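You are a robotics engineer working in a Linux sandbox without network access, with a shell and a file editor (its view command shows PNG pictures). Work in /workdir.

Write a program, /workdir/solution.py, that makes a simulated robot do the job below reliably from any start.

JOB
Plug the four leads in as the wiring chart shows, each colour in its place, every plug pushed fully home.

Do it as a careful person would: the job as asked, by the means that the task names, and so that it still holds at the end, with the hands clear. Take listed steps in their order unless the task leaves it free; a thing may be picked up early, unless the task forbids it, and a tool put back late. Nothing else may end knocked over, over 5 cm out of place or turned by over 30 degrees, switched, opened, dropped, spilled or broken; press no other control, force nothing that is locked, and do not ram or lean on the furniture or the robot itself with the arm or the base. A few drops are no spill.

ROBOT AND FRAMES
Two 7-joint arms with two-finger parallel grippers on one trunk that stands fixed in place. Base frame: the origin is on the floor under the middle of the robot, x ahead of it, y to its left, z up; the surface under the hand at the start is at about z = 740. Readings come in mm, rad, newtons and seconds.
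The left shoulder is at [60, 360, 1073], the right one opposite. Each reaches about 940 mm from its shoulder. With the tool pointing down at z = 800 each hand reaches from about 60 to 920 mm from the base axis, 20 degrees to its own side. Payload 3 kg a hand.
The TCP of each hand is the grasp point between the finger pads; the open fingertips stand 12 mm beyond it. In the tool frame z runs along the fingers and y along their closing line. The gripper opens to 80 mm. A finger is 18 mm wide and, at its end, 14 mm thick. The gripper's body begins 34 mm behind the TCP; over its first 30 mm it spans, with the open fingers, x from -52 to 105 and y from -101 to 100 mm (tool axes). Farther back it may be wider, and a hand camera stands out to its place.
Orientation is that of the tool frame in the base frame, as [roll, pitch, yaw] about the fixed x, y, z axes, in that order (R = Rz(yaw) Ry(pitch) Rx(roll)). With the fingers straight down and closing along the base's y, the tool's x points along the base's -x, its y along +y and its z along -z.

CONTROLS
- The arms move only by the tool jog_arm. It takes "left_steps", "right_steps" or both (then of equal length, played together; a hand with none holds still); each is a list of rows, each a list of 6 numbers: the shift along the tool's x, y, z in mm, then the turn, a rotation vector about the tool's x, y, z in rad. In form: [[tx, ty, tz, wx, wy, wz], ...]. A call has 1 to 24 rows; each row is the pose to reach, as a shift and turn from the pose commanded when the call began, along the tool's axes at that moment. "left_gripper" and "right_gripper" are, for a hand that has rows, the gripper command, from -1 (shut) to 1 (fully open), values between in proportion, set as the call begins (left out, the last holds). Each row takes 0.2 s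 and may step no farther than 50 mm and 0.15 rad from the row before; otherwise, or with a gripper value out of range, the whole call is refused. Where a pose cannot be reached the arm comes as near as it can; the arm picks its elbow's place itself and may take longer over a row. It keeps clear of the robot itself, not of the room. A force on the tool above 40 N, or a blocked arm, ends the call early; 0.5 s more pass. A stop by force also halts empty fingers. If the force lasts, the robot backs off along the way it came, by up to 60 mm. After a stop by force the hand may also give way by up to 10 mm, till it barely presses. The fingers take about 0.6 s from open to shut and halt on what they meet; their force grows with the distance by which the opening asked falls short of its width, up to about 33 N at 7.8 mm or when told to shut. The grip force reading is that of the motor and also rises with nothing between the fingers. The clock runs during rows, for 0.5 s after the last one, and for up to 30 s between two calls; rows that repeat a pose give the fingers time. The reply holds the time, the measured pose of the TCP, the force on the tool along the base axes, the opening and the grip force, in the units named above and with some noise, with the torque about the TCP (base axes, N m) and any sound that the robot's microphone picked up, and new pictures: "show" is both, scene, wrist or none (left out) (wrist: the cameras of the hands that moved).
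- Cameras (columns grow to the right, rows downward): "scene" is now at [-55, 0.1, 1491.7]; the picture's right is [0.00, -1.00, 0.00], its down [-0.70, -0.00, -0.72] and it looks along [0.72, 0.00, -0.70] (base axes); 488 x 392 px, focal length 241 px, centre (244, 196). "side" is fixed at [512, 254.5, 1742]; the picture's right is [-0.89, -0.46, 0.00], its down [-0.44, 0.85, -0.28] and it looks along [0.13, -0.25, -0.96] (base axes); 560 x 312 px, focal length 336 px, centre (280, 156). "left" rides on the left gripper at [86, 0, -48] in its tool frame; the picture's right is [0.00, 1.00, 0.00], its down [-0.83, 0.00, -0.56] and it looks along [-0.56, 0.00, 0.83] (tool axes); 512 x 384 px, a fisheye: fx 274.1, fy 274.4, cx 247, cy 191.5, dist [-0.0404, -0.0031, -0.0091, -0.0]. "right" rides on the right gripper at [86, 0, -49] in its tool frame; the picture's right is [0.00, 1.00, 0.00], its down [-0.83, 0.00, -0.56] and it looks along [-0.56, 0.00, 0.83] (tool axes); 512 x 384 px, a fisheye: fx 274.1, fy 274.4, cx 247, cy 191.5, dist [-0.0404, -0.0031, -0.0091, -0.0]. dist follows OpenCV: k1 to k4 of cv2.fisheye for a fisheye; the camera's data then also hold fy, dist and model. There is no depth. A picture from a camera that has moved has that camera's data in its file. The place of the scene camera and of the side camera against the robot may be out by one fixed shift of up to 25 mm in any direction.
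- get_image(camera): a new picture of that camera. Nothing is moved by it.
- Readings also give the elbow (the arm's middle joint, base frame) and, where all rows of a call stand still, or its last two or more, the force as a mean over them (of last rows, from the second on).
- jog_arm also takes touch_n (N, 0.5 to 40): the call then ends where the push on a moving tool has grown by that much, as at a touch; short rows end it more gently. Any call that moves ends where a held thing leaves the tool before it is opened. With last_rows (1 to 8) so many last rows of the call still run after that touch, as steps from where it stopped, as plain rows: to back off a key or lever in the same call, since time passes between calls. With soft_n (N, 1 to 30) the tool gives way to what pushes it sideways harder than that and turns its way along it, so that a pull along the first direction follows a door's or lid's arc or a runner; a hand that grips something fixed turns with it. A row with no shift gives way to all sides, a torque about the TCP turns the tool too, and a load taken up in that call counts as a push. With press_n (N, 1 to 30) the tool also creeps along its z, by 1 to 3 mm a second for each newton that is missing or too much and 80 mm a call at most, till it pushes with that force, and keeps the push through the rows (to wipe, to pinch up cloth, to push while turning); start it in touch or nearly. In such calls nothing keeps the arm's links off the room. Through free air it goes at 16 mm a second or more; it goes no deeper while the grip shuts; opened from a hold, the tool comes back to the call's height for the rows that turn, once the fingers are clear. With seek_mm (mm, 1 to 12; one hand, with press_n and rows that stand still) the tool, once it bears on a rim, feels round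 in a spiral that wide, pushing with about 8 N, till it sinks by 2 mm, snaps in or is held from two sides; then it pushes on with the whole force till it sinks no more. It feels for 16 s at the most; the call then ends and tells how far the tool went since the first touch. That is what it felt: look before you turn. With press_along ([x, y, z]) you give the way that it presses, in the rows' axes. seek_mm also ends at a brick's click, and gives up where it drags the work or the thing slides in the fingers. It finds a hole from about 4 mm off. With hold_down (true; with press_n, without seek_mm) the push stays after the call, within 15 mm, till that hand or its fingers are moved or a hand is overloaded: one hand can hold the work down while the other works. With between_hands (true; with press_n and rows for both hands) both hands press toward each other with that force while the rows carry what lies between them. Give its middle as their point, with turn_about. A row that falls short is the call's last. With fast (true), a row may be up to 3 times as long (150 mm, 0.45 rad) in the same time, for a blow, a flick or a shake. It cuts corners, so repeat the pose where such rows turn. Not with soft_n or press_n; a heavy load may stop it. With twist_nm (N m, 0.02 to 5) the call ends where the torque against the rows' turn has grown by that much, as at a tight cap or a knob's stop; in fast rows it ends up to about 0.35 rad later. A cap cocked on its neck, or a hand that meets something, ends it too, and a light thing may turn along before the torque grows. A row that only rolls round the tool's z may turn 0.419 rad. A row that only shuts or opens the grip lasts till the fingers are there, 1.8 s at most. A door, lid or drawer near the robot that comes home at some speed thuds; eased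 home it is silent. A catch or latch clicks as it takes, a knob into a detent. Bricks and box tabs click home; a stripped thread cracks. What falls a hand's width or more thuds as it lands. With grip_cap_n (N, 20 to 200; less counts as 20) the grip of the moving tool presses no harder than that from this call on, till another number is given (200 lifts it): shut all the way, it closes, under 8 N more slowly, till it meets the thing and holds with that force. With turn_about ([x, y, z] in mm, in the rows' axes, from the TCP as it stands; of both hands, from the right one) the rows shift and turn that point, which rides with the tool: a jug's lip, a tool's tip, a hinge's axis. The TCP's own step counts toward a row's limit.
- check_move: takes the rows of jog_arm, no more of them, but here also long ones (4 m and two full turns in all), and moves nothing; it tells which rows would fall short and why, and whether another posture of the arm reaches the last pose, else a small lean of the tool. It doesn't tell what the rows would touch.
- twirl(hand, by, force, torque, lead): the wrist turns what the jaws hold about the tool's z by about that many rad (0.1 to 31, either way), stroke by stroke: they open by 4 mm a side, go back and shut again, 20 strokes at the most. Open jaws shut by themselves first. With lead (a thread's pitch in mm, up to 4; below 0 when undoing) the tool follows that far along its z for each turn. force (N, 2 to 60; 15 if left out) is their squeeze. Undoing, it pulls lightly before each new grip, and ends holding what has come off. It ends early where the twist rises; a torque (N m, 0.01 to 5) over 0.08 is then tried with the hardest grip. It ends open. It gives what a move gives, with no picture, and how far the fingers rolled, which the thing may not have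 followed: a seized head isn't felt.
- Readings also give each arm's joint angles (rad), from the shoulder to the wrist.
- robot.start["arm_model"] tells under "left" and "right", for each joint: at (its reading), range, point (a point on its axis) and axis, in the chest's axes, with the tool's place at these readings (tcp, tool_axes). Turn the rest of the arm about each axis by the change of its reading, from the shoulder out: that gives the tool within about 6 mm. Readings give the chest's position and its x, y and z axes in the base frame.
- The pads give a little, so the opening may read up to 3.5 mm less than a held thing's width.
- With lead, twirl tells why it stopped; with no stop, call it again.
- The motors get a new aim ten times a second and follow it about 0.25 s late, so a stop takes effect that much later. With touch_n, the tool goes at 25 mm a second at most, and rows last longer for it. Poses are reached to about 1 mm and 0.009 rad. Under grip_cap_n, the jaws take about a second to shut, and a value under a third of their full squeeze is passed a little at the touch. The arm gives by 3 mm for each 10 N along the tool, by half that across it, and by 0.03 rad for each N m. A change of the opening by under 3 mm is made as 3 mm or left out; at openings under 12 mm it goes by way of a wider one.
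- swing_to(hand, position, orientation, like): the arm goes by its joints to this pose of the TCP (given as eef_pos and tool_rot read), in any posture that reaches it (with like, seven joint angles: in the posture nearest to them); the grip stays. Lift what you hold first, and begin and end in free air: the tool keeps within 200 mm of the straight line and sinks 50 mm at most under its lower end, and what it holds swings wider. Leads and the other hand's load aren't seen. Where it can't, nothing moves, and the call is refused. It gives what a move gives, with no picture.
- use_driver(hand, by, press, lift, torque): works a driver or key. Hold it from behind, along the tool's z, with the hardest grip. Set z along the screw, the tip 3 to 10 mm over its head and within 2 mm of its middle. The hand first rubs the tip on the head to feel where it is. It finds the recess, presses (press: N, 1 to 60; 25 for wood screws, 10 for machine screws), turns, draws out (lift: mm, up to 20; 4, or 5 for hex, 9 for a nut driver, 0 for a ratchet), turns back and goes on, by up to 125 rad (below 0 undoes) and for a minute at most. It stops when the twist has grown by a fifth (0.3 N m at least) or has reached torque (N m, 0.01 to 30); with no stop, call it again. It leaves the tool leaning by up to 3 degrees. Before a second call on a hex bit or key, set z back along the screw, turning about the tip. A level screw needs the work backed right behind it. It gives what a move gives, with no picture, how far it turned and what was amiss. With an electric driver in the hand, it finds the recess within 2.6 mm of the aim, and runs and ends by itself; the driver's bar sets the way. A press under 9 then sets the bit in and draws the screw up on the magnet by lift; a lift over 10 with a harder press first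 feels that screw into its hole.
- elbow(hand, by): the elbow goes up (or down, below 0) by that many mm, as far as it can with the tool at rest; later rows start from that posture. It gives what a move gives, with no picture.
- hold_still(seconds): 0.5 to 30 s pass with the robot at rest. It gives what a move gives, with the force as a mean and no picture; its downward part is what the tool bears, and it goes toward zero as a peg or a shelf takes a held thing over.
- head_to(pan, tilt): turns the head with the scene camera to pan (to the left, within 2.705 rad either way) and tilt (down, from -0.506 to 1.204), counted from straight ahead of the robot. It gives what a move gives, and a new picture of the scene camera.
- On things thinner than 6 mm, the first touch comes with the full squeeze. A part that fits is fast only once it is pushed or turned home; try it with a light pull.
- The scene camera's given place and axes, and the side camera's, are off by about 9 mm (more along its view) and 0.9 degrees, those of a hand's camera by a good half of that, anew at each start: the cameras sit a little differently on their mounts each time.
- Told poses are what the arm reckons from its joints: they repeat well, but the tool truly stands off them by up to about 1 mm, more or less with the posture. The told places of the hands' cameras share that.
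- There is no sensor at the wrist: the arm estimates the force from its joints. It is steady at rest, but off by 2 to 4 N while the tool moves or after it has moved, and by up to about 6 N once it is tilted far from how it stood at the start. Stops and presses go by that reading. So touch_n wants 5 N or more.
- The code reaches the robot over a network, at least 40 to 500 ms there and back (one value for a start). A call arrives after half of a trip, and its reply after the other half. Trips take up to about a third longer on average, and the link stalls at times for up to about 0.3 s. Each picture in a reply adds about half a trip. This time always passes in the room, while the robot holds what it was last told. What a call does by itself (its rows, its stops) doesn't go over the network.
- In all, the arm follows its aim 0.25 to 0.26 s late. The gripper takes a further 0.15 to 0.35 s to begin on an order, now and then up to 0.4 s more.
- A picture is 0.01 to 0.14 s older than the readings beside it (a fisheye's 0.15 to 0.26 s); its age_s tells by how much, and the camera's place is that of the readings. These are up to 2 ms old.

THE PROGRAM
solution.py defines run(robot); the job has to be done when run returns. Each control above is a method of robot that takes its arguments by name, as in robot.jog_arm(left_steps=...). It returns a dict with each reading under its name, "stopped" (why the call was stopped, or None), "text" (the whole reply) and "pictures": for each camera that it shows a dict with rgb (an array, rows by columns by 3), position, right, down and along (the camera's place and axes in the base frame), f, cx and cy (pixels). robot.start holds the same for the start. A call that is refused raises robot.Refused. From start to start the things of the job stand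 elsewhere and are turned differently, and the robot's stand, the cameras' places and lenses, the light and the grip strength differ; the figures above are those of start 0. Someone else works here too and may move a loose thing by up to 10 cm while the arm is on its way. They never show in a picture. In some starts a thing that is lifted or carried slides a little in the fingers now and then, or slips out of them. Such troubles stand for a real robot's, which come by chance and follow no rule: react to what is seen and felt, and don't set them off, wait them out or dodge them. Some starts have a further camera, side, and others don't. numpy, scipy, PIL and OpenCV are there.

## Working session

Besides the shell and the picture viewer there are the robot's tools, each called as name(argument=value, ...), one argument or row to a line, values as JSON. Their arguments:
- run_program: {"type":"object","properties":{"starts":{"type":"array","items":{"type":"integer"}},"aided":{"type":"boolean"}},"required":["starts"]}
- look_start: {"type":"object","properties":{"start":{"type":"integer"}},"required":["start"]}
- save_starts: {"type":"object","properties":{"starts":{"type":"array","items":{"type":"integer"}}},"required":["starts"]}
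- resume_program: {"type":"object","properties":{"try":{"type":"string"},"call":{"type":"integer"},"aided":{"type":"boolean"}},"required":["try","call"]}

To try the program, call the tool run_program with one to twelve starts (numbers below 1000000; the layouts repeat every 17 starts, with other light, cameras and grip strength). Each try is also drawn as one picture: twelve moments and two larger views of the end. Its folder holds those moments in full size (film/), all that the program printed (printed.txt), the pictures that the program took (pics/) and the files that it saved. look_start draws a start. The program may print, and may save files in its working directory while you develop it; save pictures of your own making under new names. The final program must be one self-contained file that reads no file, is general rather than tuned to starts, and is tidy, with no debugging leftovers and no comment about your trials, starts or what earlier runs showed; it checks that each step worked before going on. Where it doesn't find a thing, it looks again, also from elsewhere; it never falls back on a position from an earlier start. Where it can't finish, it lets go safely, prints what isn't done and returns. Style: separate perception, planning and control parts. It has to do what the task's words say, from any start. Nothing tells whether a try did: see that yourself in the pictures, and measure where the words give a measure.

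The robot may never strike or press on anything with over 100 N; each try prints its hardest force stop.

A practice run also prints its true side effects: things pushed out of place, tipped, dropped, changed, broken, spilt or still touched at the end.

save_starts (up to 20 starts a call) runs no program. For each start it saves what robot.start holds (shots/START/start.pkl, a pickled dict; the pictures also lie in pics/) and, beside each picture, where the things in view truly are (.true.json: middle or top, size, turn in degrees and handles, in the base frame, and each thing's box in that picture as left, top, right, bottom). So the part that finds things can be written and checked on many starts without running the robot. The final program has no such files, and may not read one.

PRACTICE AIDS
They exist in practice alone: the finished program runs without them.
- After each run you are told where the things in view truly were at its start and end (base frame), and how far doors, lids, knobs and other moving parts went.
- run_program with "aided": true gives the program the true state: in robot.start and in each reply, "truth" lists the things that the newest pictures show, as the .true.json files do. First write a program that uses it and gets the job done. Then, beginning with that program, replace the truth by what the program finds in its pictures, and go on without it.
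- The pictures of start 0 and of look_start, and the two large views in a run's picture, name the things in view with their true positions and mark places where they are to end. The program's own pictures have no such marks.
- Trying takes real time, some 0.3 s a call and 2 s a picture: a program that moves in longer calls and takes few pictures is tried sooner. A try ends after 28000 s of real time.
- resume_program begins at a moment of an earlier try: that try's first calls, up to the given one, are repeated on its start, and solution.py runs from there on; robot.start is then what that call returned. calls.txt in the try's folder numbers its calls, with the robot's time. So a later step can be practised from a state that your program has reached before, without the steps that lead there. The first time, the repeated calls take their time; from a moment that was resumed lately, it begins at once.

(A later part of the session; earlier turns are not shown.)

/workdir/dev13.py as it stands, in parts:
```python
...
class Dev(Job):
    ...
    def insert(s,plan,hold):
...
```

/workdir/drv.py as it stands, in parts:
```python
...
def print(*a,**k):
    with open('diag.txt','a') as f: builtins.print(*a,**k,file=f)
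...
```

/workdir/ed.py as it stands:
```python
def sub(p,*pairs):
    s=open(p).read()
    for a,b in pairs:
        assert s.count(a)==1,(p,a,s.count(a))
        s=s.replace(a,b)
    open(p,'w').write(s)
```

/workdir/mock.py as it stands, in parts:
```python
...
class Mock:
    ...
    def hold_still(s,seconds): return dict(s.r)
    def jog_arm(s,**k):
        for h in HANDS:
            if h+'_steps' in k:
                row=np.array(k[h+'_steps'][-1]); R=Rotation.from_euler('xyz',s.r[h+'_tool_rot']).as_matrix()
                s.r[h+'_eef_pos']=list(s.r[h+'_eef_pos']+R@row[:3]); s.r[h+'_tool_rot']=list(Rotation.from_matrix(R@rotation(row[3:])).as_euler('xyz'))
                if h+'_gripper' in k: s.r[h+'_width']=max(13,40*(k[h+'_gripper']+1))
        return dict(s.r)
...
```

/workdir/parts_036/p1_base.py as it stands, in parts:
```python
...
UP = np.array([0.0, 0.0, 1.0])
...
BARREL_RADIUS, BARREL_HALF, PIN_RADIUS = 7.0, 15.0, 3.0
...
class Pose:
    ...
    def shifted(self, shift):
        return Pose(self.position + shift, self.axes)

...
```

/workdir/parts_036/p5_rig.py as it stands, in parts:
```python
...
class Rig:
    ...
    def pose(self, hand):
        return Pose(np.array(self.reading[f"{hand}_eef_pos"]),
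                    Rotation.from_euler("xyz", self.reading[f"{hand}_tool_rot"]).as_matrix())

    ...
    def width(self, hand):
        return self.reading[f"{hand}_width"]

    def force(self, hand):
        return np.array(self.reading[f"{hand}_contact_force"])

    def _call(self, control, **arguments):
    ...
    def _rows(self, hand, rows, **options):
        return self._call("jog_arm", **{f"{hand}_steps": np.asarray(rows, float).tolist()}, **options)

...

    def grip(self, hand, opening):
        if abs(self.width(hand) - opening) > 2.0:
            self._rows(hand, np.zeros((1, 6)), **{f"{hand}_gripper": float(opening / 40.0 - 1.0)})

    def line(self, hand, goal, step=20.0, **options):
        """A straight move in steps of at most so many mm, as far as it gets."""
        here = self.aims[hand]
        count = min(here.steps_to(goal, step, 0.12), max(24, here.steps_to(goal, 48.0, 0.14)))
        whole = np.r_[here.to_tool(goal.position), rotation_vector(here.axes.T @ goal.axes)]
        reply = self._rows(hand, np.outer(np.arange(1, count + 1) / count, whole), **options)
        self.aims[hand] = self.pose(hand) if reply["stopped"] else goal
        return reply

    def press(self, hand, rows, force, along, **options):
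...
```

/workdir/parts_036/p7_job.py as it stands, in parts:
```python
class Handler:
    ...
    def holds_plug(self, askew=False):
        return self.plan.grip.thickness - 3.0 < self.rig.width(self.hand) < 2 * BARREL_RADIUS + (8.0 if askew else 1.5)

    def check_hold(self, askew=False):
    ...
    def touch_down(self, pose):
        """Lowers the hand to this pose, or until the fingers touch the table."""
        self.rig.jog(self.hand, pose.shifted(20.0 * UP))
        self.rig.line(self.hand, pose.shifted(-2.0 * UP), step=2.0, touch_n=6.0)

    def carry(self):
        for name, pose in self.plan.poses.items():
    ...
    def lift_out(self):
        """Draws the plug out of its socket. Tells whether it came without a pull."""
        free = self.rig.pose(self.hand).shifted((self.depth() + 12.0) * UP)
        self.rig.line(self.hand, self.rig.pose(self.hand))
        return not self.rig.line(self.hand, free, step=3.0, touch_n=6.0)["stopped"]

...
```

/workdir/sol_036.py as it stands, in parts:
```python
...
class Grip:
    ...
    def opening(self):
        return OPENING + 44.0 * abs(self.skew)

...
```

```bash
cd /workdir && python3 - <<'EOF'
for s in (109820,):
    L=[l.split() for l in open(f'/workdir/runs/036_start{s}/calls.txt')]
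    out=[]; t=0
    for a in L:
        out.append(f"{a[0]}{a[3][0]}{float(a[1])-t:.1f}"); t=float(a[1])
    print(s,' '.join(out)); print()
EOF
ls runs/036_start109820/pics/*.png | sed 's/.*\///;s/.png//' | tr '\n' ' '; echo; ls runs/036_start102830/pics/*.png | sed 's/.*\///;s/.png//' | tr '\n' ' '
```

```text
109820 1s2.9 2s3.8 3s2.0 4g0.2 5s3.0 6g0.3 7s4.0 8s2.7 9g0.3 10s3.4 11s2.2 12g0.3 13s3.7 14g0.3 15s3.6 16s2.2 17s3.6 18s3.0 19s2.1 20g0.4 21s2.9 22g0.4 23s3.6 24s2.4 25s2.1 26g0.3 27s3.7 28s2.3 29g0.3 30s3.6 31g0.2 32s3.7 33g0.3 34s2.2 35g0.2 36s7.7 37s2.4 38g0.4 39j2.9 40g0.2 41j3.0 42j2.4 43j1.4 44j1.0 45j3.1 46j1.4 47g0.3 48j2.2 49s1.5 50s1.3 51s3.0 52s1.5 53h2.3 54s1.6 55s1.7 56s1.5 57j0.9 58g0.5 59s1.6 60g0.3 61s1.6 62g0.3 63s2.1 64s1.3 65j2.5 66j4.6 67j3.1 68j2.7 69j2.3 70j1.6 71g0.3 72s2.3 73s2.0 74j1.6 75g0.3 76s4.4 77s2.4 78g0.4 79j2.0 80g0.2 81j2.0 82j1.7 83j1.5 84j1.0 85j3.0 86j1.4 87j1.2 88s1.7 89j2.1 90j3.2 91j1.3 92j2.1 93s2.6 94s2.0 95j1.9 96g0.3 97s2.9 98g0.4 99j2.0 100g0.4 101j1.9 102j1.6 103j1.4 104j1.0 105j3.3 106j1.5 107j2.1 108s1.8 109s1.4 110s2.0 111s1.4 112j1.0 113g0.4 114s1.6 115g0.3 116s1.5 117g0.2 118s2.0 119j2.6 120j4.0 121j3.3 122j4.8 123j2.3 124j1.6 125g0.3 126s4.8 127s2.5 128s2.5 129s3.7 130s3.1 131g0.3 132j2.1 133g0.3 134j2.0 135j1.6 136j1.4 137j1.0 138j3.4 139j1.4 140j1.2 141s1.8 142s1.4 143s3.0 144h2.4 145s1.9 146s1.6 147s1.7 148j1.2 149j3.0 150j1.3 151j1.4 152s1.9 153j1.8 154g0.3 155s3.6 156s2.7 157s3.2 158s2.9 159s2.2 160s2.3 161j1.8 162g0.3 163j2.0 164g0.4 165j1.9 166j1.8 167j1.4 168j1.0 169j3.3 170j1.5 171g0.4 172j2.9 173s1.4 174s1.2 175s3.0 176s2.7 177h2.3 178s1.9 179s1.5 180s1.5 181j1.0 182g0.3 183s1.7 184g0.2 185s1.6 186g0.3 187s2.3 188j2.7 189j3.6 190j2.8 191j2.5 192j1.6 193g0.3 194s2.6 195s2.1 196j1.8 197g0.3 198s5.7 199s2.3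 200s2.3 201s1.6 202g0.3 203j2.1 204g0.3 205j1.9 206j1.8 207j1.4 208j1.0 209j3.2 210j1.5 211j1.2 212s2.4 213s2.2 214j1.4 215j3.4 216j2.0 217j1.5 218s2.2 219s2.0 220j1.8 221g0.3 222s2.9 223s2.3 224g0.3 225j2.8 226g0.4 227j2.1 228j1.7 229j1.5 230j0.9 231j3.4 232j1.4 233j2.0 234s1.9 235s1.4 236s2.2 237s1.4 238s1.6 239j1.1 240g0.3 241s1.5 242g0.3 243s1.7 244g0.3 245s2.0 246j2.2 247j17.4 248j1.0 249j1.8 250j2.0 251g0.3 252s1.6 253g0.2 254s1.6 255g0.3 256s2.2 257s1.4 258s1.4 259j2.2 260j17.2 261j1.0 262j2.0 263j2.7 264g0.4 265s1.6 266g0.3 267s1.5 268g0.4 269s1.9 270s1.5 271s1.6 272s1.5 273s2.0 274s1.6 275s1.4 276j1.1 277j2.2 278j1.9 279j1.2 280s2.7 281s1.6 282j1.6 283g0.3 284s4.4 285s2.0 286s2.0 287s1.9 288g0.3 289j2.1 290g0.3 291j2.1 292j1.7 293j1.4 294j1.0 295j3.2 296j1.6 297j1.3 298s2.5 299s2.2 300j1.4 301j3.0 302j1.7 303j1.4 304s2.2 305s1.8 306j1.8 307g0.3 308s2.8 309s2.1 310g0.3 311j2.0 312g0.3 313j2.8 314j2.2 315j1.4 316j1.0 317j3.4 318j1.4 319j2.0 320s1.9 321s1.3 322s1.3 323s2.0 324j1.1 325g0.3 326s1.5 327g0.3 328s1.6 329g0.3 330s2.2 331j2.8 332j3.7 333j2.7 334j2.3 335j1.6 336g0.3 337s4.3 338s2.4 339s2.4 340s2.4 341s3.8 342s2.8 343g0.3 344j2.1 345g0.3 346j2.8 347j1.6 348j1.5 349j1.1 350j3.1 351j1.4 352g0.3 353j2.2 354s1.6 355s1.3 356s2.6 357s2.6 358j1.7 359j1.3 360j1.2 361j1.3 362j1.4 363h2.3 364s2.4 365s1.4 366s2.3 367s1.4 368j1.8 369g0.3 370s1.7 371g0.3 372s1.7 373g0.3 374s2.6 375s1.3 376j2.8 377j3.6 378j2.8 379j1.8 380j1.6 381g0.3 382s2.2 383s1.9 384j1.8 385g0.3 386s4.2 387s2.3 388g0.3 389j2.0 390g0.3 391j2.0 392j1.5 393j1.5 394j1.0 395j3.1 396j1.4 397j2.0 398s1.9 399s1.4 400s1.3 401s1.4 402s1.8 403j1.1 404g0.3 405s1.7 406g0.3 407s1.6 408g0.3 409s2.4 410j2.6 411j3.8 412j3.1 413j2.8 414j2.3 415j1.6 416g0.4 417s4.8 418s2.2 419s2.3 420s2.4 421s2.6 422s2.4 423s2.1 424j1.8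 425g0.3 426j2.0 427g0.3 428j2.0 429j1.9 430j1.4 431j1.0 432j3.3 433j1.4 434g0.3 435j2.0 436s1.6 437s1.8 438s2.6 439s2.6 440s2.5 441s1.8 442h2.3 443s1.5 444s1.6 445s1.2 446j1.1 447g0.3 448s1.5 449g0.3 450s1.7 451g0.3 452s2.3 453j2.8 454j3.6 455j5.0 456j4.8 457j2.1 458j1.7 459g0.3 460s3.0 461s2.5 462j1.6 463g0.3 464s4.2 465s2.1 466s3.4 467s3.9 468s2.5 469s2.4 470s1.8 471j1.6 472g0.3 473j2.0 474g0.2 475j2.0 476j1.6 477j1.4 478j1.0 479j3.0 480j1.4 481j1.2 482s1.9 483j1.5 484j3.1 485j1.4 486j1.4 487s2.2 488s1.9 489j1.8 490g0.3 491s4.0 492s1.7 493g0.3 494j2.1 495g0.3 496j2.0 497j1.7 498j1.3 499j1.1 500j2.9 501j1.4 502j2.0 503s1.6 504s1.9 505s1.7 506j1.1 507g0.2 508s1.7 509g0.3 510s1.6 511g0.3 512s2.0 513j2.7 514j3.6 515j2.9 516j2.3 517j1.6 518g0.2 519s2.5 520s2.3 521s2.5 522s2.4 523s3.2 524s2.4 525g0.3 526s2.8 527s1.8 528g0.3 529s2.8 530s1.8 531g0.3 532s2.8 533s3.2 534s3.1 535s3.3 536s2.2 537j2.6 538g0.3 539s3.0 540s3.1

000_left 000_right 000_scene 000_side 005_right 008_right 012_right 016_right 018_right 027_left 029_left 034_left 038_left 041_left 043_left 046_left 050_left 053_left 062_left 076_left 078_left 080_left 092_left 097_left 100_left 103_left 122_left 124_left 126_left 141_left 143_left 145_left 155_left 162_right 164_right 188_right 197_left 199_left 207_left 219_left 221_left 223_left 231_left 235_left 241_left 243_left 261_left 265_left 267_left 282_left 284_left 286_left 294_left 296_left 298_left 308_left 310_left 312_left 328_left 333_left 335_left 353_left 356_left 358_left 372_left 374_left 376_left 384_left 391_right 393_right 401_right 419_right 422_right 424_right 432_right 436_right 439_right 441_right 456_right 458_right 460_right 469_right 478_left 480_left 487_left 501_left 503_left 505_left 514_left 518_left 527_right 529_right 546_right 549_right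 551_right 563_right 565_right 567_right 575_right 582_left 585_left 588_left 596_right 
000_left 000_right 000_scene 000_side 005_right 007_right 012_right 016_right 018_right 025_left 028_left 033_left 037_left 040_left 042_left 045_left 052_right 054_right 063_right 080_right 082_right 084_right 096_right 102_right 108_right 110_right 130_right 132_right 134_right 150_right 152_right 154_right 163_right 171_left 173_left 198_left 200_left 207_left 218_left 220_left 222_left 230_left 235_left 240_left 242_left 260_left 264_left 266_left 279_left 282_left 284_left 299_left 301_left 303_left 312_left 322_right 325_right 332_right 344_right 346_right 348_right 358_right 363_right 372_left 374_left 387_left 389_left 391_left 399_left 406_right 408_right 416_right 428_right 430_right 432_right 441_right 445_right 454_left 456_left 472_left 475_left 478_left 491_left 493_left 495_left 503_left 509_left 512_left 515_left 518_left 
```

```bash
cd /workdir && python3 -c "
from PIL import Image, ImageDraw
import glob
sel=[('109820',n) for n in (261,265,267,282,286,294,298,308,312)]
im=Image.new('RGB',(512*3,384*3))
for i,(s,n) in enumerate(sel):
    t=Image.open(glob.glob(f'runs/036_start{s}/pics/{n}_*.png')[0]); ImageDraw.Draw(t).text((4,4),f'{s} {n}',fill='yellow'); im.paste(t,(512*(i%3),384*(i//3)))
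im.save('v/red109820.png')"
```

```text
(no output)
```

resume_program(
  try="036_start109820",
  call=246,
  aided=true,
)

```text
start 109820: the program ran to its end; ended at 457 s after 0 calls; force stops 0; side effects: strobe red lead a is still touched; picture: runs/043_start109820/film.png
truly, at the start (base frame, mm): yellow lead middle [558.0, 45.0, 743.0]; yellow plug middle [658.0, 97.0, 747.0], turned -94.0 degrees; yellow plug middle [649.0, -23.0, 747.0], turned -94.0 degrees; red lead middle [585.0, -362.0, 743.0]; red plug middle [672.0, -290.0, 747.0], turned -82.0 degrees; red plug middle [688.0, -409.0, 747.0], turned -82.0 degrees; blue lead middle [593.0, 311.0, 743.0]; blue plug middle [706.0, 320.0, 747.0], turned -117.0 degrees; blue plug middle [651.0, 214.0, 747.0], turned -117.0 degrees; green lead middle [552.0, -101.0, 743.0]; green plug middle [662.0, -76.0, 747.0], turned -109.0 degrees; green plug middle [623.0, -189.0, 747.0], turned -109.0 degrees; second strobe middle [859.0, -212.0, 799.0], turned -86.0 degrees; third strobe middle [861.0, -399.0, 799.0], turned -98.0 degrees; strobe controller middle [864.0, 167.0, 762.0], turned -98.0 degrees; foot switch middle [911.0, 333.0, 768.0], turned -79.0 degrees
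truly, at the end (base frame, mm): yellow lead middle [855.0, 258.0, 887.0]; yellow plug middle [828.0, 212.0, 792.0], turned 128.0 degrees; yellow plug middle [869.0, 325.0, 792.0], turned 61.0 degrees; red lead middle [836.0, 69.0, 894.0]; red plug middle [807.0, 22.0, 822.0], turned 125.0 degrees; red plug middle [816.0, 133.0, 792.0], turned 79.0 degrees; blue lead middle [592.0, 311.0, 743.0]; blue plug middle [704.0, 322.0, 747.0], turned -117.0 degrees; blue plug middle [651.0, 214.0, 747.0], turned -117.0 degrees; green lead middle [552.0, -101.0, 743.0]; green plug middle [662.0, -76.0, 747.0], turned -109.0 degrees; green plug middle [623.0, -189.0, 747.0], turned -109.0 degrees; first strobe middle [841.0, -26.0, 799.0], turned -101.0 degrees; strobe controller middle [864.0, 167.0, 762.0], turned -98.0 degrees; wiring chart middle [1034.0, -21.0, 882.0], turned -90.0 degrees; second strobe middle [859.0, -212.0, 799.0], turned -86.0 degrees
{'stopped': "stopped in row 7 (left hand): the force on the tool changed by as much as was asked; the commanded pose now lies on the row's line, as far along as the tool got", 'time': 456.5, 'left_eef_pos': [800.0, 22.6, 839.4], 'left_contact_force': [3.2, 1.5, 1.8], 'left_width': 13.3, 'left_gripper_force': 28.8, 'right_eef_pos': [340.6, -639.8, 1129.9], 'right_contact_force': [0.2, 0.0, 1.1], 'right_width': 79.6, 'right_gripper_force': 0.1}
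```

resume_program(
  try="036_start91180",
  call=241,
  aided=true,
)

```text
start 91180: the program ran to its end; ended at 451 s after 0 calls; force stops 2, the hardest at 40 N; side effects: strobe yellow lead b is still touched; picture: runs/044_start91180/film.png
truly, at the start (base frame, mm): yellow lead middle [513.0, 220.0, 743.0]; yellow plug middle [621.0, 254.0, 747.0], turned -105.0 degrees; yellow plug middle [591.0, 137.0, 747.0], turned -105.0 degrees; red lead middle [501.0, -242.0, 743.0]; red plug middle [574.0, -156.0, 747.0], turned -73.0 degrees; red plug middle [610.0, -270.0, 747.0], turned -73.0 degrees; blue lead middle [549.0, 495.0, 743.0]; blue plug middle [662.0, 502.0, 747.0], turned -119.0 degrees; blue plug middle [605.0, 397.0, 747.0], turned -119.0 degrees; green lead middle [440.0, 3.0, 743.0]; green plug middle [537.0, 61.0, 747.0], turned -91.0 degrees; green plug middle [535.0, -59.0, 747.0], turned -91.0 degrees; strobe controller middle [756.0, 319.0, 762.0], turned -86.0 degrees; foot switch middle [796.0, 462.0, 768.0], turned -93.0 degrees; first strobe middle [745.0, 123.0, 799.0], turned -92.0 degrees
truly, at the end (base frame, mm): yellow lead middle [513.0, 206.0, 743.0]; yellow plug middle [621.0, 254.0, 747.0], turned -96.0 degrees; yellow plug middle [593.0, 141.0, 747.0], turned -88.0 degrees; red lead middle [501.0, -243.0, 743.0]; red plug middle [572.0, -151.0, 747.0], turned -67.0 degrees; red plug middle [610.0, -270.0, 747.0], turned -73.0 degrees; blue lead middle [719.0, 1.0, 832.0]; blue plug middle [701.0, 85.0, 792.0], turned 145.0 degrees; blue plug middle [736.0, -16.0, 792.0], turned 85.0 degrees; green lead middle [737.0, -154.0, 889.0]; green plug middle [732.0, -195.0, 792.0], turned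 154.0 degrees; green plug middle [739.0, -96.0, 792.0], turned 59.0 degrees; first strobe middle [745.0, 123.0, 799.0], turned -92.0 degrees; strobe controller middle [756.0, 319.0, 762.0], turned -86.0 degrees; second strobe middle [780.0, -54.0, 799.0], turned -88.0 degrees; wiring chart middle [943.0, 110.0, 882.0], turned -90.0 degrees
{'stopped': None, 'time': 450.6, 'left_eef_pos': [574.9, 139.9, 754.8], 'left_contact_force': [-0.4, -0.5, 5.0], 'left_width': 13.5, 'left_gripper_force': 31.9, 'right_eef_pos': [340.6, -639.8, 1129.9], 'right_contact_force': [1.0, 1.0, 1.6], 'right_width': 30.2, 'right_gripper_force': 0.1}
```

View /workdir/v/red109820.png

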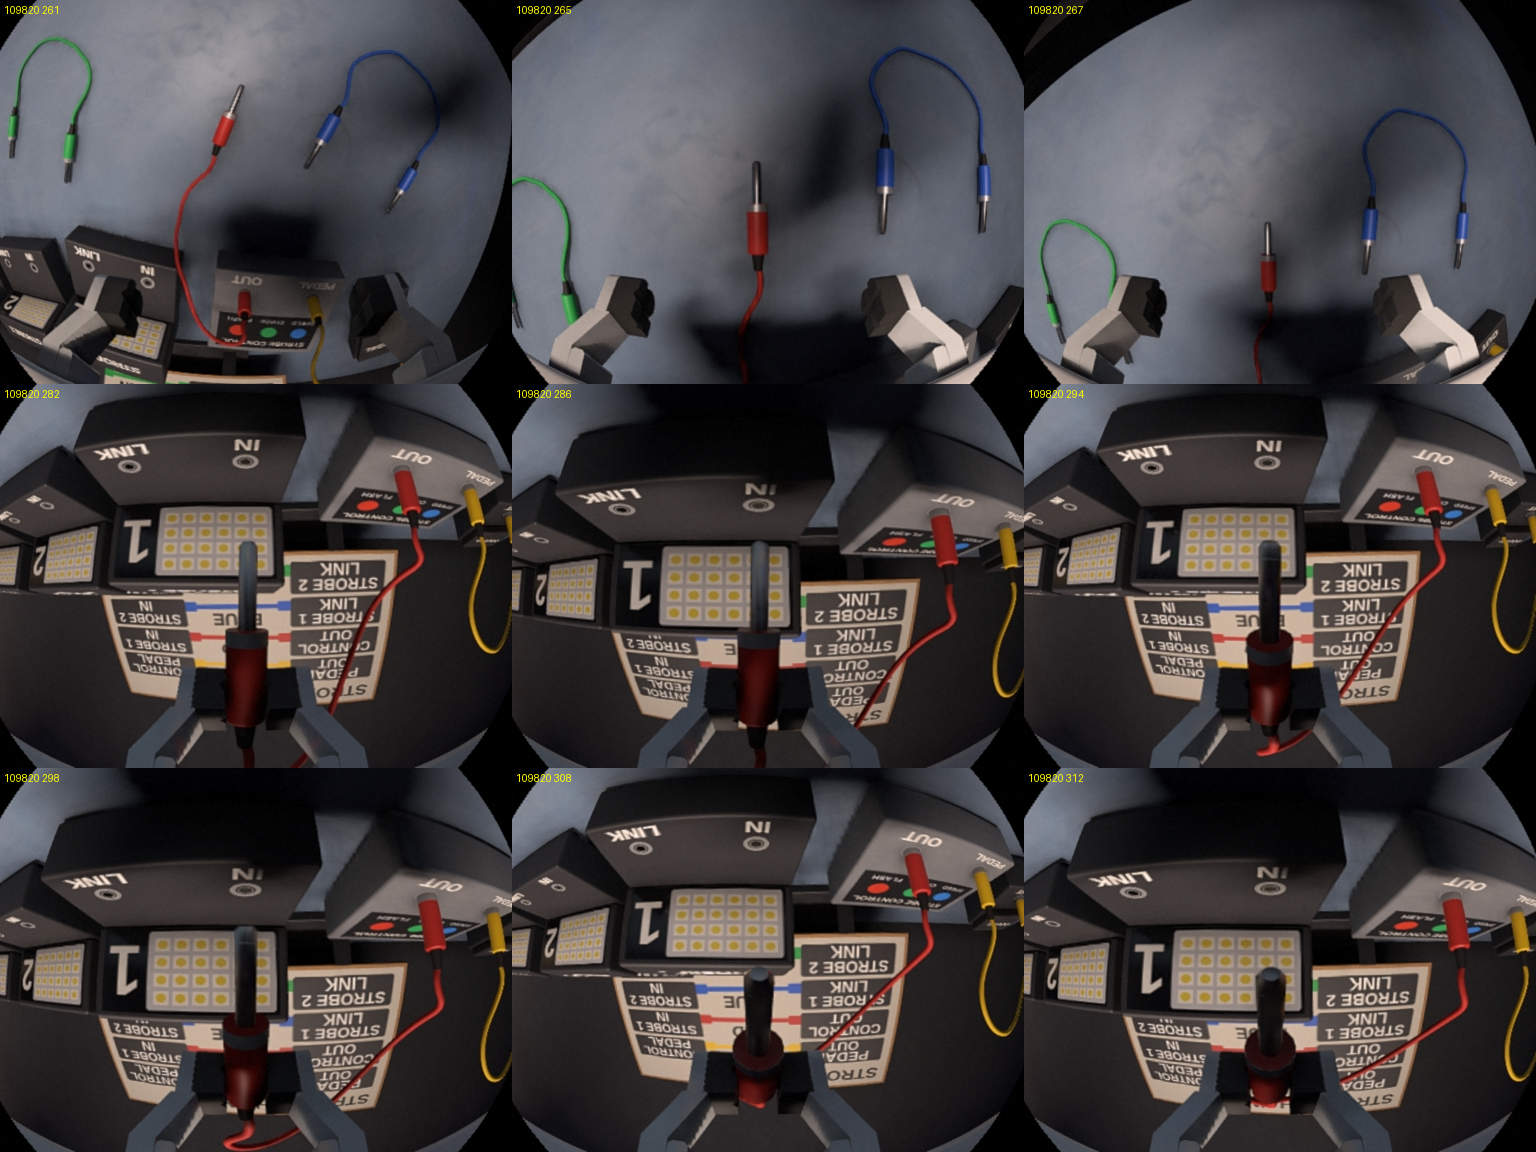

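resume_program(
  try="036_start109820",
  call=247,
  aided=true,
)

```text
start 109820: the program ran to its end; ended at 474 s after 0 calls; force stops 0; side effects: strobe red lead a is still touched; picture: runs/045_start109820/film.png
truly, at the start (base frame, mm): yellow lead middle [558.0, 45.0, 743.0]; yellow plug middle [658.0, 97.0, 747.0], turned -94.0 degrees; yellow plug middle [649.0, -23.0, 747.0], turned -94.0 degrees; red lead middle [585.0, -362.0, 743.0]; red plug middle [672.0, -290.0, 747.0], turned -82.0 degrees; red plug middle [688.0, -409.0, 747.0], turned -82.0 degrees; blue lead middle [593.0, 311.0, 743.0]; blue plug middle [706.0, 320.0, 747.0], turned -117.0 degrees; blue plug middle [651.0, 214.0, 747.0], turned -117.0 degrees; green lead middle [552.0, -101.0, 743.0]; green plug middle [662.0, -76.0, 747.0], turned -109.0 degrees; green plug middle [623.0, -189.0, 747.0], turned -109.0 degrees; second strobe middle [859.0, -212.0, 799.0], turned -86.0 degrees; third strobe middle [861.0, -399.0, 799.0], turned -98.0 degrees; strobe controller middle [864.0, 167.0, 762.0], turned -98.0 degrees; foot switch middle [911.0, 333.0, 768.0], turned -79.0 degrees
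truly, at the end (base frame, mm): yellow lead middle [854.0, 258.0, 887.0]; yellow plug middle [828.0, 212.0, 792.0], turned 128.0 degrees; yellow plug middle [869.0, 325.0, 792.0], turned 61.0 degrees; red lead middle [849.0, 71.0, 888.0]; red plug middle [803.0, 28.0, 819.0], turned 124.0 degrees; red plug middle [816.0, 134.0, 792.0], turned 79.0 degrees; blue lead middle [592.0, 311.0, 743.0]; blue plug middle [704.0, 322.0, 747.0], turned -117.0 degrees; blue plug middle [651.0, 214.0, 747.0], turned -117.0 degrees; green lead middle [552.0, -101.0, 743.0]; green plug middle [662.0, -76.0, 747.0], turned -109.0 degrees; green plug middle [623.0, -189.0, 747.0], turned -109.0 degrees; first strobe middle [841.0, -26.0, 799.0], turned -101.0 degrees; strobe controller middle [864.0, 167.0, 762.0], turned -98.0 degrees; wiring chart middle [1034.0, -21.0, 882.0], turned -90.0 degrees; second strobe middle [859.0, -212.0, 799.0], turned -86.0 degrees
{'stopped': None, 'time': 473.9, 'left_eef_pos': [801.0, 27.7, 834.8], 'left_contact_force': [3.4, -0.6, 6.3], 'left_width': 13.3, 'left_gripper_force': 29.5, 'right_eef_pos': [340.7, -639.9, 1129.9], 'right_contact_force': [-0.2, -0.5, 0.5], 'right_width': 79.6, 'right_gripper_force': 0.1}
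```

```bash
cd /workdir && cat > solution.py <<'EOF'
import numpy as np
from scipy.spatial.transform import Rotation
def run(robot):
    s = robot.start
    h = min(("left", "right"), key=lambda h: s[f"{h}_eef_pos"][2])
    R = Rotation.from_euler("xyz", s[f"{h}_tool_rot"]).as_matrix()
    def show(n, s): print(n, str(s["stopped"])[:70], [s[f"{h}_{k}"] for k in ("eef_pos", "contact_force", "width", "gripper_force")])
    def rows(up): return {f"{h}_steps": [[*(R.T @ [0, 0, up]), 0, 0, 0]]}
    show("start", s)
    ease = 0.0 if "limit" in str(s["stopped"]) else max(s[f"{h}_eef_pos"][2] - 752.85, 0)
    show(f"close {ease:.1f}", robot.jog_arm(**rows(ease), **{f"{h}_gripper": -1.0}))
    show("lift", robot.jog_arm(**rows(30.0)))
    show("wait", robot.hold_still(seconds=1.0))
EOF
```

```text
(no output)
```

resume_program(
  try="036_start98170",
  call=340,
  aided=true,
)

```text
start 98170: the program ran to its end; ended at 664 s after 3 calls; force stops 1, the hardest at 40 N; side effects: strobe blue lead a is still touched; picture: runs/046_start98170/film.png
truly, at the start (base frame, mm): yellow lead middle [508.0, 25.0, 743.0]; yellow plug middle [582.0, 111.0, 747.0], turned -73.0 degrees; yellow plug middle [618.0, -4.0, 747.0], turned -73.0 degrees; red lead middle [446.0, -316.0, 743.0]; red plug middle [517.0, -229.0, 747.0], turned -71.0 degrees; red plug middle [556.0, -342.0, 747.0], turned -71.0 degrees; blue lead middle [475.0, 285.0, 743.0]; blue plug middle [585.0, 310.0, 747.0], turned -109.0 degrees; blue plug middle [545.0, 196.0, 747.0], turned -109.0 degrees; green lead middle [483.0, -129.0, 743.0]; green plug middle [575.0, -63.0, 747.0], turned -86.0 degrees; green plug middle [583.0, -183.0, 747.0], turned -86.0 degrees; second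 strobe middle [749.0, -168.0, 799.0], turned -102.0 degrees; foot switch middle [785.0, 375.0, 768.0], turned -82.0 degrees; third strobe middle [757.0, -359.0, 799.0], turned -99.0 degrees; strobe controller middle [783.0, 218.0, 762.0], turned -90.0 degrees
truly, at the end (base frame, mm): yellow lead middle [747.0, 303.0, 888.0]; yellow plug middle [741.0, 257.0, 792.0], turned 129.0 degrees; yellow plug middle [742.0, 369.0, 792.0], turned 51.0 degrees; red lead middle [733.0, 88.0, 833.0]; red plug middle [741.0, 178.0, 792.0], turned 144.0 degrees; red plug middle [732.0, 60.0, 792.0], turned 61.0 degrees; blue lead middle [473.0, 256.0, 755.0]; blue plug middle [588.0, 313.0, 777.0], turned -81.0 degrees; blue plug middle [548.0, 194.0, 747.0], turned -90.0 degrees; green lead middle [713.0, -263.0, 888.0]; green plug middle [721.0, -312.0, 792.0], turned 137.0 degrees; green plug middle [699.0, -198.0, 792.0], turned 62.0 degrees; foot switch middle [785.0, 375.0, 768.0], turned -82.0 degrees; strobe controller middle [783.0, 218.0, 762.0], turned -90.0 degrees; first strobe middle [775.0, 21.0, 799.0], turned -90.0 degrees
start stopped in row 1 (right hand): the force on the tool passed its limit  [[569.9, 310.4, 755.2], [-1.7, -0.4, 3.9], 13.4, 31.2]
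close 0.0 None [[569.8, 310.4, 755.2], [0.7, 1.4, 1.3], 13.4, 31.3]
lift None [[569.6, 310.6, 784.7], [0.5, 1.6, -0.3], 13.4, 32.0]
wait None [[569.8, 310.6, 784.7], [0.6, 1.6, -0.4], 13.4, 31.4]
```

resume_program(
  try="036_start98170",
  call=339,
  aided=true,
)

```text
start 98170: the program ran to its end; ended at 663 s after 3 calls; force stops 0; side effects: strobe blue lead a is still touched; picture: runs/047_start98170/film.png
truly, at the start (base frame, mm): yellow lead middle [508.0, 25.0, 743.0]; yellow plug middle [582.0, 111.0, 747.0], turned -73.0 degrees; yellow plug middle [618.0, -4.0, 747.0], turned -73.0 degrees; red lead middle [446.0, -316.0, 743.0]; red plug middle [517.0, -229.0, 747.0], turned -71.0 degrees; red plug middle [556.0, -342.0, 747.0], turned -71.0 degrees; blue lead middle [475.0, 285.0, 743.0]; blue plug middle [585.0, 310.0, 747.0], turned -109.0 degrees; blue plug middle [545.0, 196.0, 747.0], turned -109.0 degrees; green lead middle [483.0, -129.0, 743.0]; green plug middle [575.0, -63.0, 747.0], turned -86.0 degrees; green plug middle [583.0, -183.0, 747.0], turned -86.0 degrees; second strobe middle [749.0, -168.0, 799.0], turned -102.0 degrees; foot switch middle [785.0, 375.0, 768.0], turned -82.0 degrees; third strobe middle [757.0, -359.0, 799.0], turned -99.0 degrees; strobe controller middle [783.0, 218.0, 762.0], turned -90.0 degrees
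truly, at the end (base frame, mm): yellow lead middle [747.0, 303.0, 888.0]; yellow plug middle [741.0, 257.0, 792.0], turned 129.0 degrees; yellow plug middle [742.0, 369.0, 792.0], turned 51.0 degrees; red lead middle [733.0, 88.0, 833.0]; red plug middle [741.0, 178.0, 792.0], turned 144.0 degrees; red plug middle [732.0, 60.0, 792.0], turned 61.0 degrees; blue lead middle [474.0, 260.0, 755.0]; blue plug middle [591.0, 313.0, 778.0], turned -84.0 degrees; blue plug middle [547.0, 195.0, 747.0], turned -93.0 degrees; green lead middle [713.0, -263.0, 888.0]; green plug middle [721.0, -312.0, 792.0], turned 137.0 degrees; green plug middle [699.0, -198.0, 792.0], turned 62.0 degrees; foot switch middle [785.0, 375.0, 768.0], turned -82.0 degrees; strobe controller middle [783.0, 218.0, 762.0], turned -90.0 degrees; first strobe middle [775.0, 21.0, 799.0], turned -90.0 degrees
start None [[568.7, 310.5, 755.4], [-1.8, 0.6, 3.8], 51.9, 0.0]
close 2.5 None [[569.7, 310.4, 755.3], [-0.1, 2.1, -0.4], 13.3, 32.1]
lift None [[569.3, 310.5, 784.7], [0.4, 1.9, -1.5], 13.3, 32.2]
wait None [[569.4, 310.1, 785.0], [0.7, 2.2, -1.8], 13.3, 32.0]
```

resume_program(
  try="036_start91180",
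  call=220,
  aided=true,
)

```text
start 91180: the program ran to its end; ended at 416 s after 3 calls; force stops 1, the hardest at 40 N; side effects: strobe yellow lead b is still touched; picture: runs/048_start91180/film.png
truly, at the start (base frame, mm): yellow lead middle [513.0, 220.0, 743.0]; yellow plug middle [621.0, 254.0, 747.0], turned -105.0 degrees; yellow plug middle [591.0, 137.0, 747.0], turned -105.0 degrees; red lead middle [501.0, -242.0, 743.0]; red plug middle [574.0, -156.0, 747.0], turned -73.0 degrees; red plug middle [610.0, -270.0, 747.0], turned -73.0 degrees; blue lead middle [549.0, 495.0, 743.0]; blue plug middle [662.0, 502.0, 747.0], turned -119.0 degrees; blue plug middle [605.0, 397.0, 747.0], turned -119.0 degrees; green lead middle [440.0, 3.0, 743.0]; green plug middle [537.0, 61.0, 747.0], turned -91.0 degrees; green plug middle [535.0, -59.0, 747.0], turned -91.0 degrees; strobe controller middle [756.0, 319.0, 762.0], turned -86.0 degrees; foot switch middle [796.0, 462.0, 768.0], turned -93.0 degrees; first strobe middle [745.0, 123.0, 799.0], turned -92.0 degrees
truly, at the end (base frame, mm): yellow lead middle [514.0, 219.0, 755.0]; yellow plug middle [621.0, 254.0, 747.0], turned -105.0 degrees; yellow plug middle [592.0, 137.0, 777.0], turned -105.0 degrees; red lead middle [501.0, -243.0, 743.0]; red plug middle [572.0, -151.0, 747.0], turned -67.0 degrees; red plug middle [610.0, -270.0, 747.0], turned -73.0 degrees; blue lead middle [719.0, 1.0, 832.0]; blue plug middle [701.0, 85.0, 792.0], turned 145.0 degrees; blue plug middle [736.0, -16.0, 792.0], turned 85.0 degrees; green lead middle [737.0, -154.0, 889.0]; green plug middle [732.0, -195.0, 792.0], turned 154.0 degrees; green plug middle [739.0,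 -96.0, 792.0], turned 59.0 degrees; first strobe middle [745.0, 123.0, 799.0], turned -92.0 degrees; strobe controller middle [756.0, 319.0, 762.0], turned -86.0 degrees; second strobe middle [780.0, -54.0, 799.0], turned -88.0 degrees; wiring chart middle [943.0, 110.0, 882.0], turned -90.0 degrees
start stopped in row 1 (left hand): the force on the tool passed its limit a [[574.4, 141.2, 754.9], [0.1, -0.2, -2.5], 23.5, 0.6]
close 0.0 None [[574.5, 141.1, 754.9], [0.0, -0.4, -2.4], 13.0, 31.9]
lift None [[574.8, 141.4, 784.7], [-0.4, -0.5, -2.1], 13.0, 31.9]
wait None [[574.7, 141.2, 784.5], [-0.3, -0.4, -2.2], 13.0, 31.9]
```

resume_program(
  try="036_start91180",
  call=219,
  aided=true,
)

```text
start 91180: the program ran to its end; ended at 415 s after 3 calls; force stops 0; side effects: strobe yellow lead b is still touched; picture: runs/049_start91180/film.png
truly, at the start (base frame, mm): yellow lead middle [513.0, 220.0, 743.0]; yellow plug middle [621.0, 254.0, 747.0], turned -105.0 degrees; yellow plug middle [591.0, 137.0, 747.0], turned -105.0 degrees; red lead middle [501.0, -242.0, 743.0]; red plug middle [574.0, -156.0, 747.0], turned -73.0 degrees; red plug middle [610.0, -270.0, 747.0], turned -73.0 degrees; blue lead middle [549.0, 495.0, 743.0]; blue plug middle [662.0, 502.0, 747.0], turned -119.0 degrees; blue plug middle [605.0, 397.0, 747.0], turned -119.0 degrees; green lead middle [440.0, 3.0, 743.0]; green plug middle [537.0, 61.0, 747.0], turned -91.0 degrees; green plug middle [535.0, -59.0, 747.0], turned -91.0 degrees; strobe controller middle [756.0, 319.0, 762.0], turned -86.0 degrees; foot switch middle [796.0, 462.0, 768.0], turned -93.0 degrees; first strobe middle [745.0, 123.0, 799.0], turned -92.0 degrees
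truly, at the end (base frame, mm): yellow lead middle [514.0, 220.0, 755.0]; yellow plug middle [621.0, 254.0, 747.0], turned -105.0 degrees; yellow plug middle [591.0, 137.0, 777.0], turned -104.0 degrees; red lead middle [501.0, -243.0, 743.0]; red plug middle [572.0, -151.0, 747.0], turned -67.0 degrees; red plug middle [610.0, -270.0, 747.0], turned -73.0 degrees; blue lead middle [719.0, 1.0, 832.0]; blue plug middle [701.0, 85.0, 792.0], turned 145.0 degrees; blue plug middle [736.0, -16.0, 792.0], turned 85.0 degrees; green lead middle [737.0, -154.0, 889.0]; green plug middle [732.0, -195.0, 792.0], turned 154.0 degrees; green plug middle [739.0, -96.0, 792.0], turned 59.0 degrees; first strobe middle [745.0, 123.0, 799.0], turned -92.0 degrees; strobe controller middle [756.0, 319.0, 762.0], turned -86.0 degrees; second strobe middle [780.0, -54.0, 799.0], turned -88.0 degrees; wiring chart middle [943.0, 110.0, 882.0], turned -90.0 degrees
start None [[574.9, 141.3, 754.9], [0.3, 1.1, 2.8], 30.5, 0.1]
close 2.0 None [[574.7, 141.4, 754.9], [0.4, 0.2, -2.1], 13.0, 32.1]
lift None [[574.4, 141.8, 784.8], [0.4, 0.3, -3.6], 13.0, 31.8]
wait None [[574.4, 141.7, 784.9], [0.8, 0.3, -3.9], 13.0, 32.1]
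```

```bash
cd /workdir && cat > /tmp/e.py <<'EOF'
import sys
sys.path.insert(0, '/workdir')
from ed import sub
sub('parts/p5_rig.py',
    ('''    def grip(self, hand, opening):
        if abs(self.width(hand) - opening) > 2.0:
            self._rows(hand, np.zeros((1, 6)), **{f"{hand}_gripper": float(opening / 40.0 - 1.0)})
''', '''    def grip(self, hand, opening):
        """Sets the fingers' opening. A stop by force halts them, so the order is then given again."""
        order = {f"{hand}_gripper": float(opening / 40.0 - 1.0)}
        if abs(self.width(hand) - opening) > 2.0:
            for _ in range(2):
                if not self._rows(hand, np.zeros((1, 6)), **order)["stopped"]:
                    break
                self.aims[hand] = self.pose(hand)

    def relax(self, hand):
        """The hand stays where it is, and no longer pushes on what it touches."""
        self.line(hand, self.pose(hand))
'''),
    ('''    def force(self, hand):
        return np.array(self.reading[f"{hand}_contact_force"])
''', '''    def squeeze(self, hand):
        return self.reading[f"{hand}_gripper_force"]
'''))
sub('parts/p7_job.py',
    ('''        return self.plan.grip.thickness - 3.0 < self.rig.width(self.hand) < 2 * BARREL_RADIUS + (8.0 if askew else 1.5)
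''', '''        widest = 2 * BARREL_RADIUS + (8.0 if askew else 1.5)
        return self.plan.grip.thickness - 3.0 < self.rig.width(self.hand) < widest and self.rig.squeeze(self.hand) > 8.0
'''),
    ('''        self.rig.line(self.hand, pose.shifted(-2.0 * UP), step=2.0, touch_n=6.0)
''', '''        self.rig.line(self.hand, pose.shifted(-2.0 * UP), step=2.0, touch_n=6.0)
        self.rig.relax(self.hand)
'''),
    ('''        self.rig.line(self.hand, self.rig.pose(self.hand))
''', '''        self.rig.relax(self.hand)
'''))
EOF
grep -n "\.force(" parts/*.py; grep -n "def steps_to" -A8 parts/p1_base.py; python3 /tmp/e.py && python3 build.py x && python3 -c "import solution" && awk 'length>120' solution.py | wc -l && diff sol_036.py solution.py; python3 -m pyflakes solution.py 2>&1 | head; python3 -c "
for s in [114480+2330*k for k in range(26)]: print(s, s%17, end='; ')"
```

```text
105:    def steps_to(self, other, shift, turn):
106-        """How many steps of at most this shift and turn lead to the other pose."""
107-        angle = np.linalg.norm(rotation_vector(self.axes.T @ other.axes))
108-        way = np.linalg.norm(other.position - self.position)
109-        return max(1, int(np.ceil(max(way / shift, angle / turn))))
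110-
111-
112-@dataclass
113-class Block:
0
1510,1511c1510,1511
<     def force(self, hand):
<         return np.array(self.reading[f"{hand}_contact_force"])
---
>     def squeeze(self, hand):
>         return self.reading[f"{hand}_gripper_force"]
1531a1532,1533
>         """Sets the fingers' opening. A stop by force halts them, so the order is then given again."""
>         order = {f"{hand}_gripper": float(opening / 40.0 - 1.0)}
1533c1535,1542
<             self._rows(hand, np.zeros((1, 6)), **{f"{hand}_gripper": float(opening / 40.0 - 1.0)})
---
>             for _ in range(2):
>                 if not self._rows(hand, np.zeros((1, 6)), **order)["stopped"]:
>                     break
>                 self.aims[hand] = self.pose(hand)
> 
>     def relax(self, hand):
>         """The hand stays where it is, and no longer pushes on what it touches."""
>         self.line(hand, self.pose(hand))
1783c1792,1793
<         return self.plan.grip.thickness - 3.0 < self.rig.width(self.hand) < 2 * BARREL_RADIUS + (8.0 if askew else 1.5)
---
>         widest = 2 * BARREL_RADIUS + (8.0 if askew else 1.5)
>         return self.plan.grip.thickness - 3.0 < self.rig.width(self.hand) < widest and self.rig.squeeze(self.hand) > 8.0
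1845a1856
>         self.rig.relax(self.hand)
1953c1964
<         self.rig.line(self.hand, self.rig.pose(self.hand))
---
>         self.rig.relax(self.hand)
python3.13: No module named pyflakes
114480 2; 116810 3; 119140 4; 121470 5; 123800 6; 126130 7; 128460 8; 130790 9; 133120 10; 135450 11; 137780 12; 140110 13; 142440 14; 144770 15; 147100 16; 149430 0; 151760 1; 154090 2; 156420 3; 158750 4; 161080 5; 163410 6; 165740 7; 168070 8; 170400 9; 172730 10; 
```

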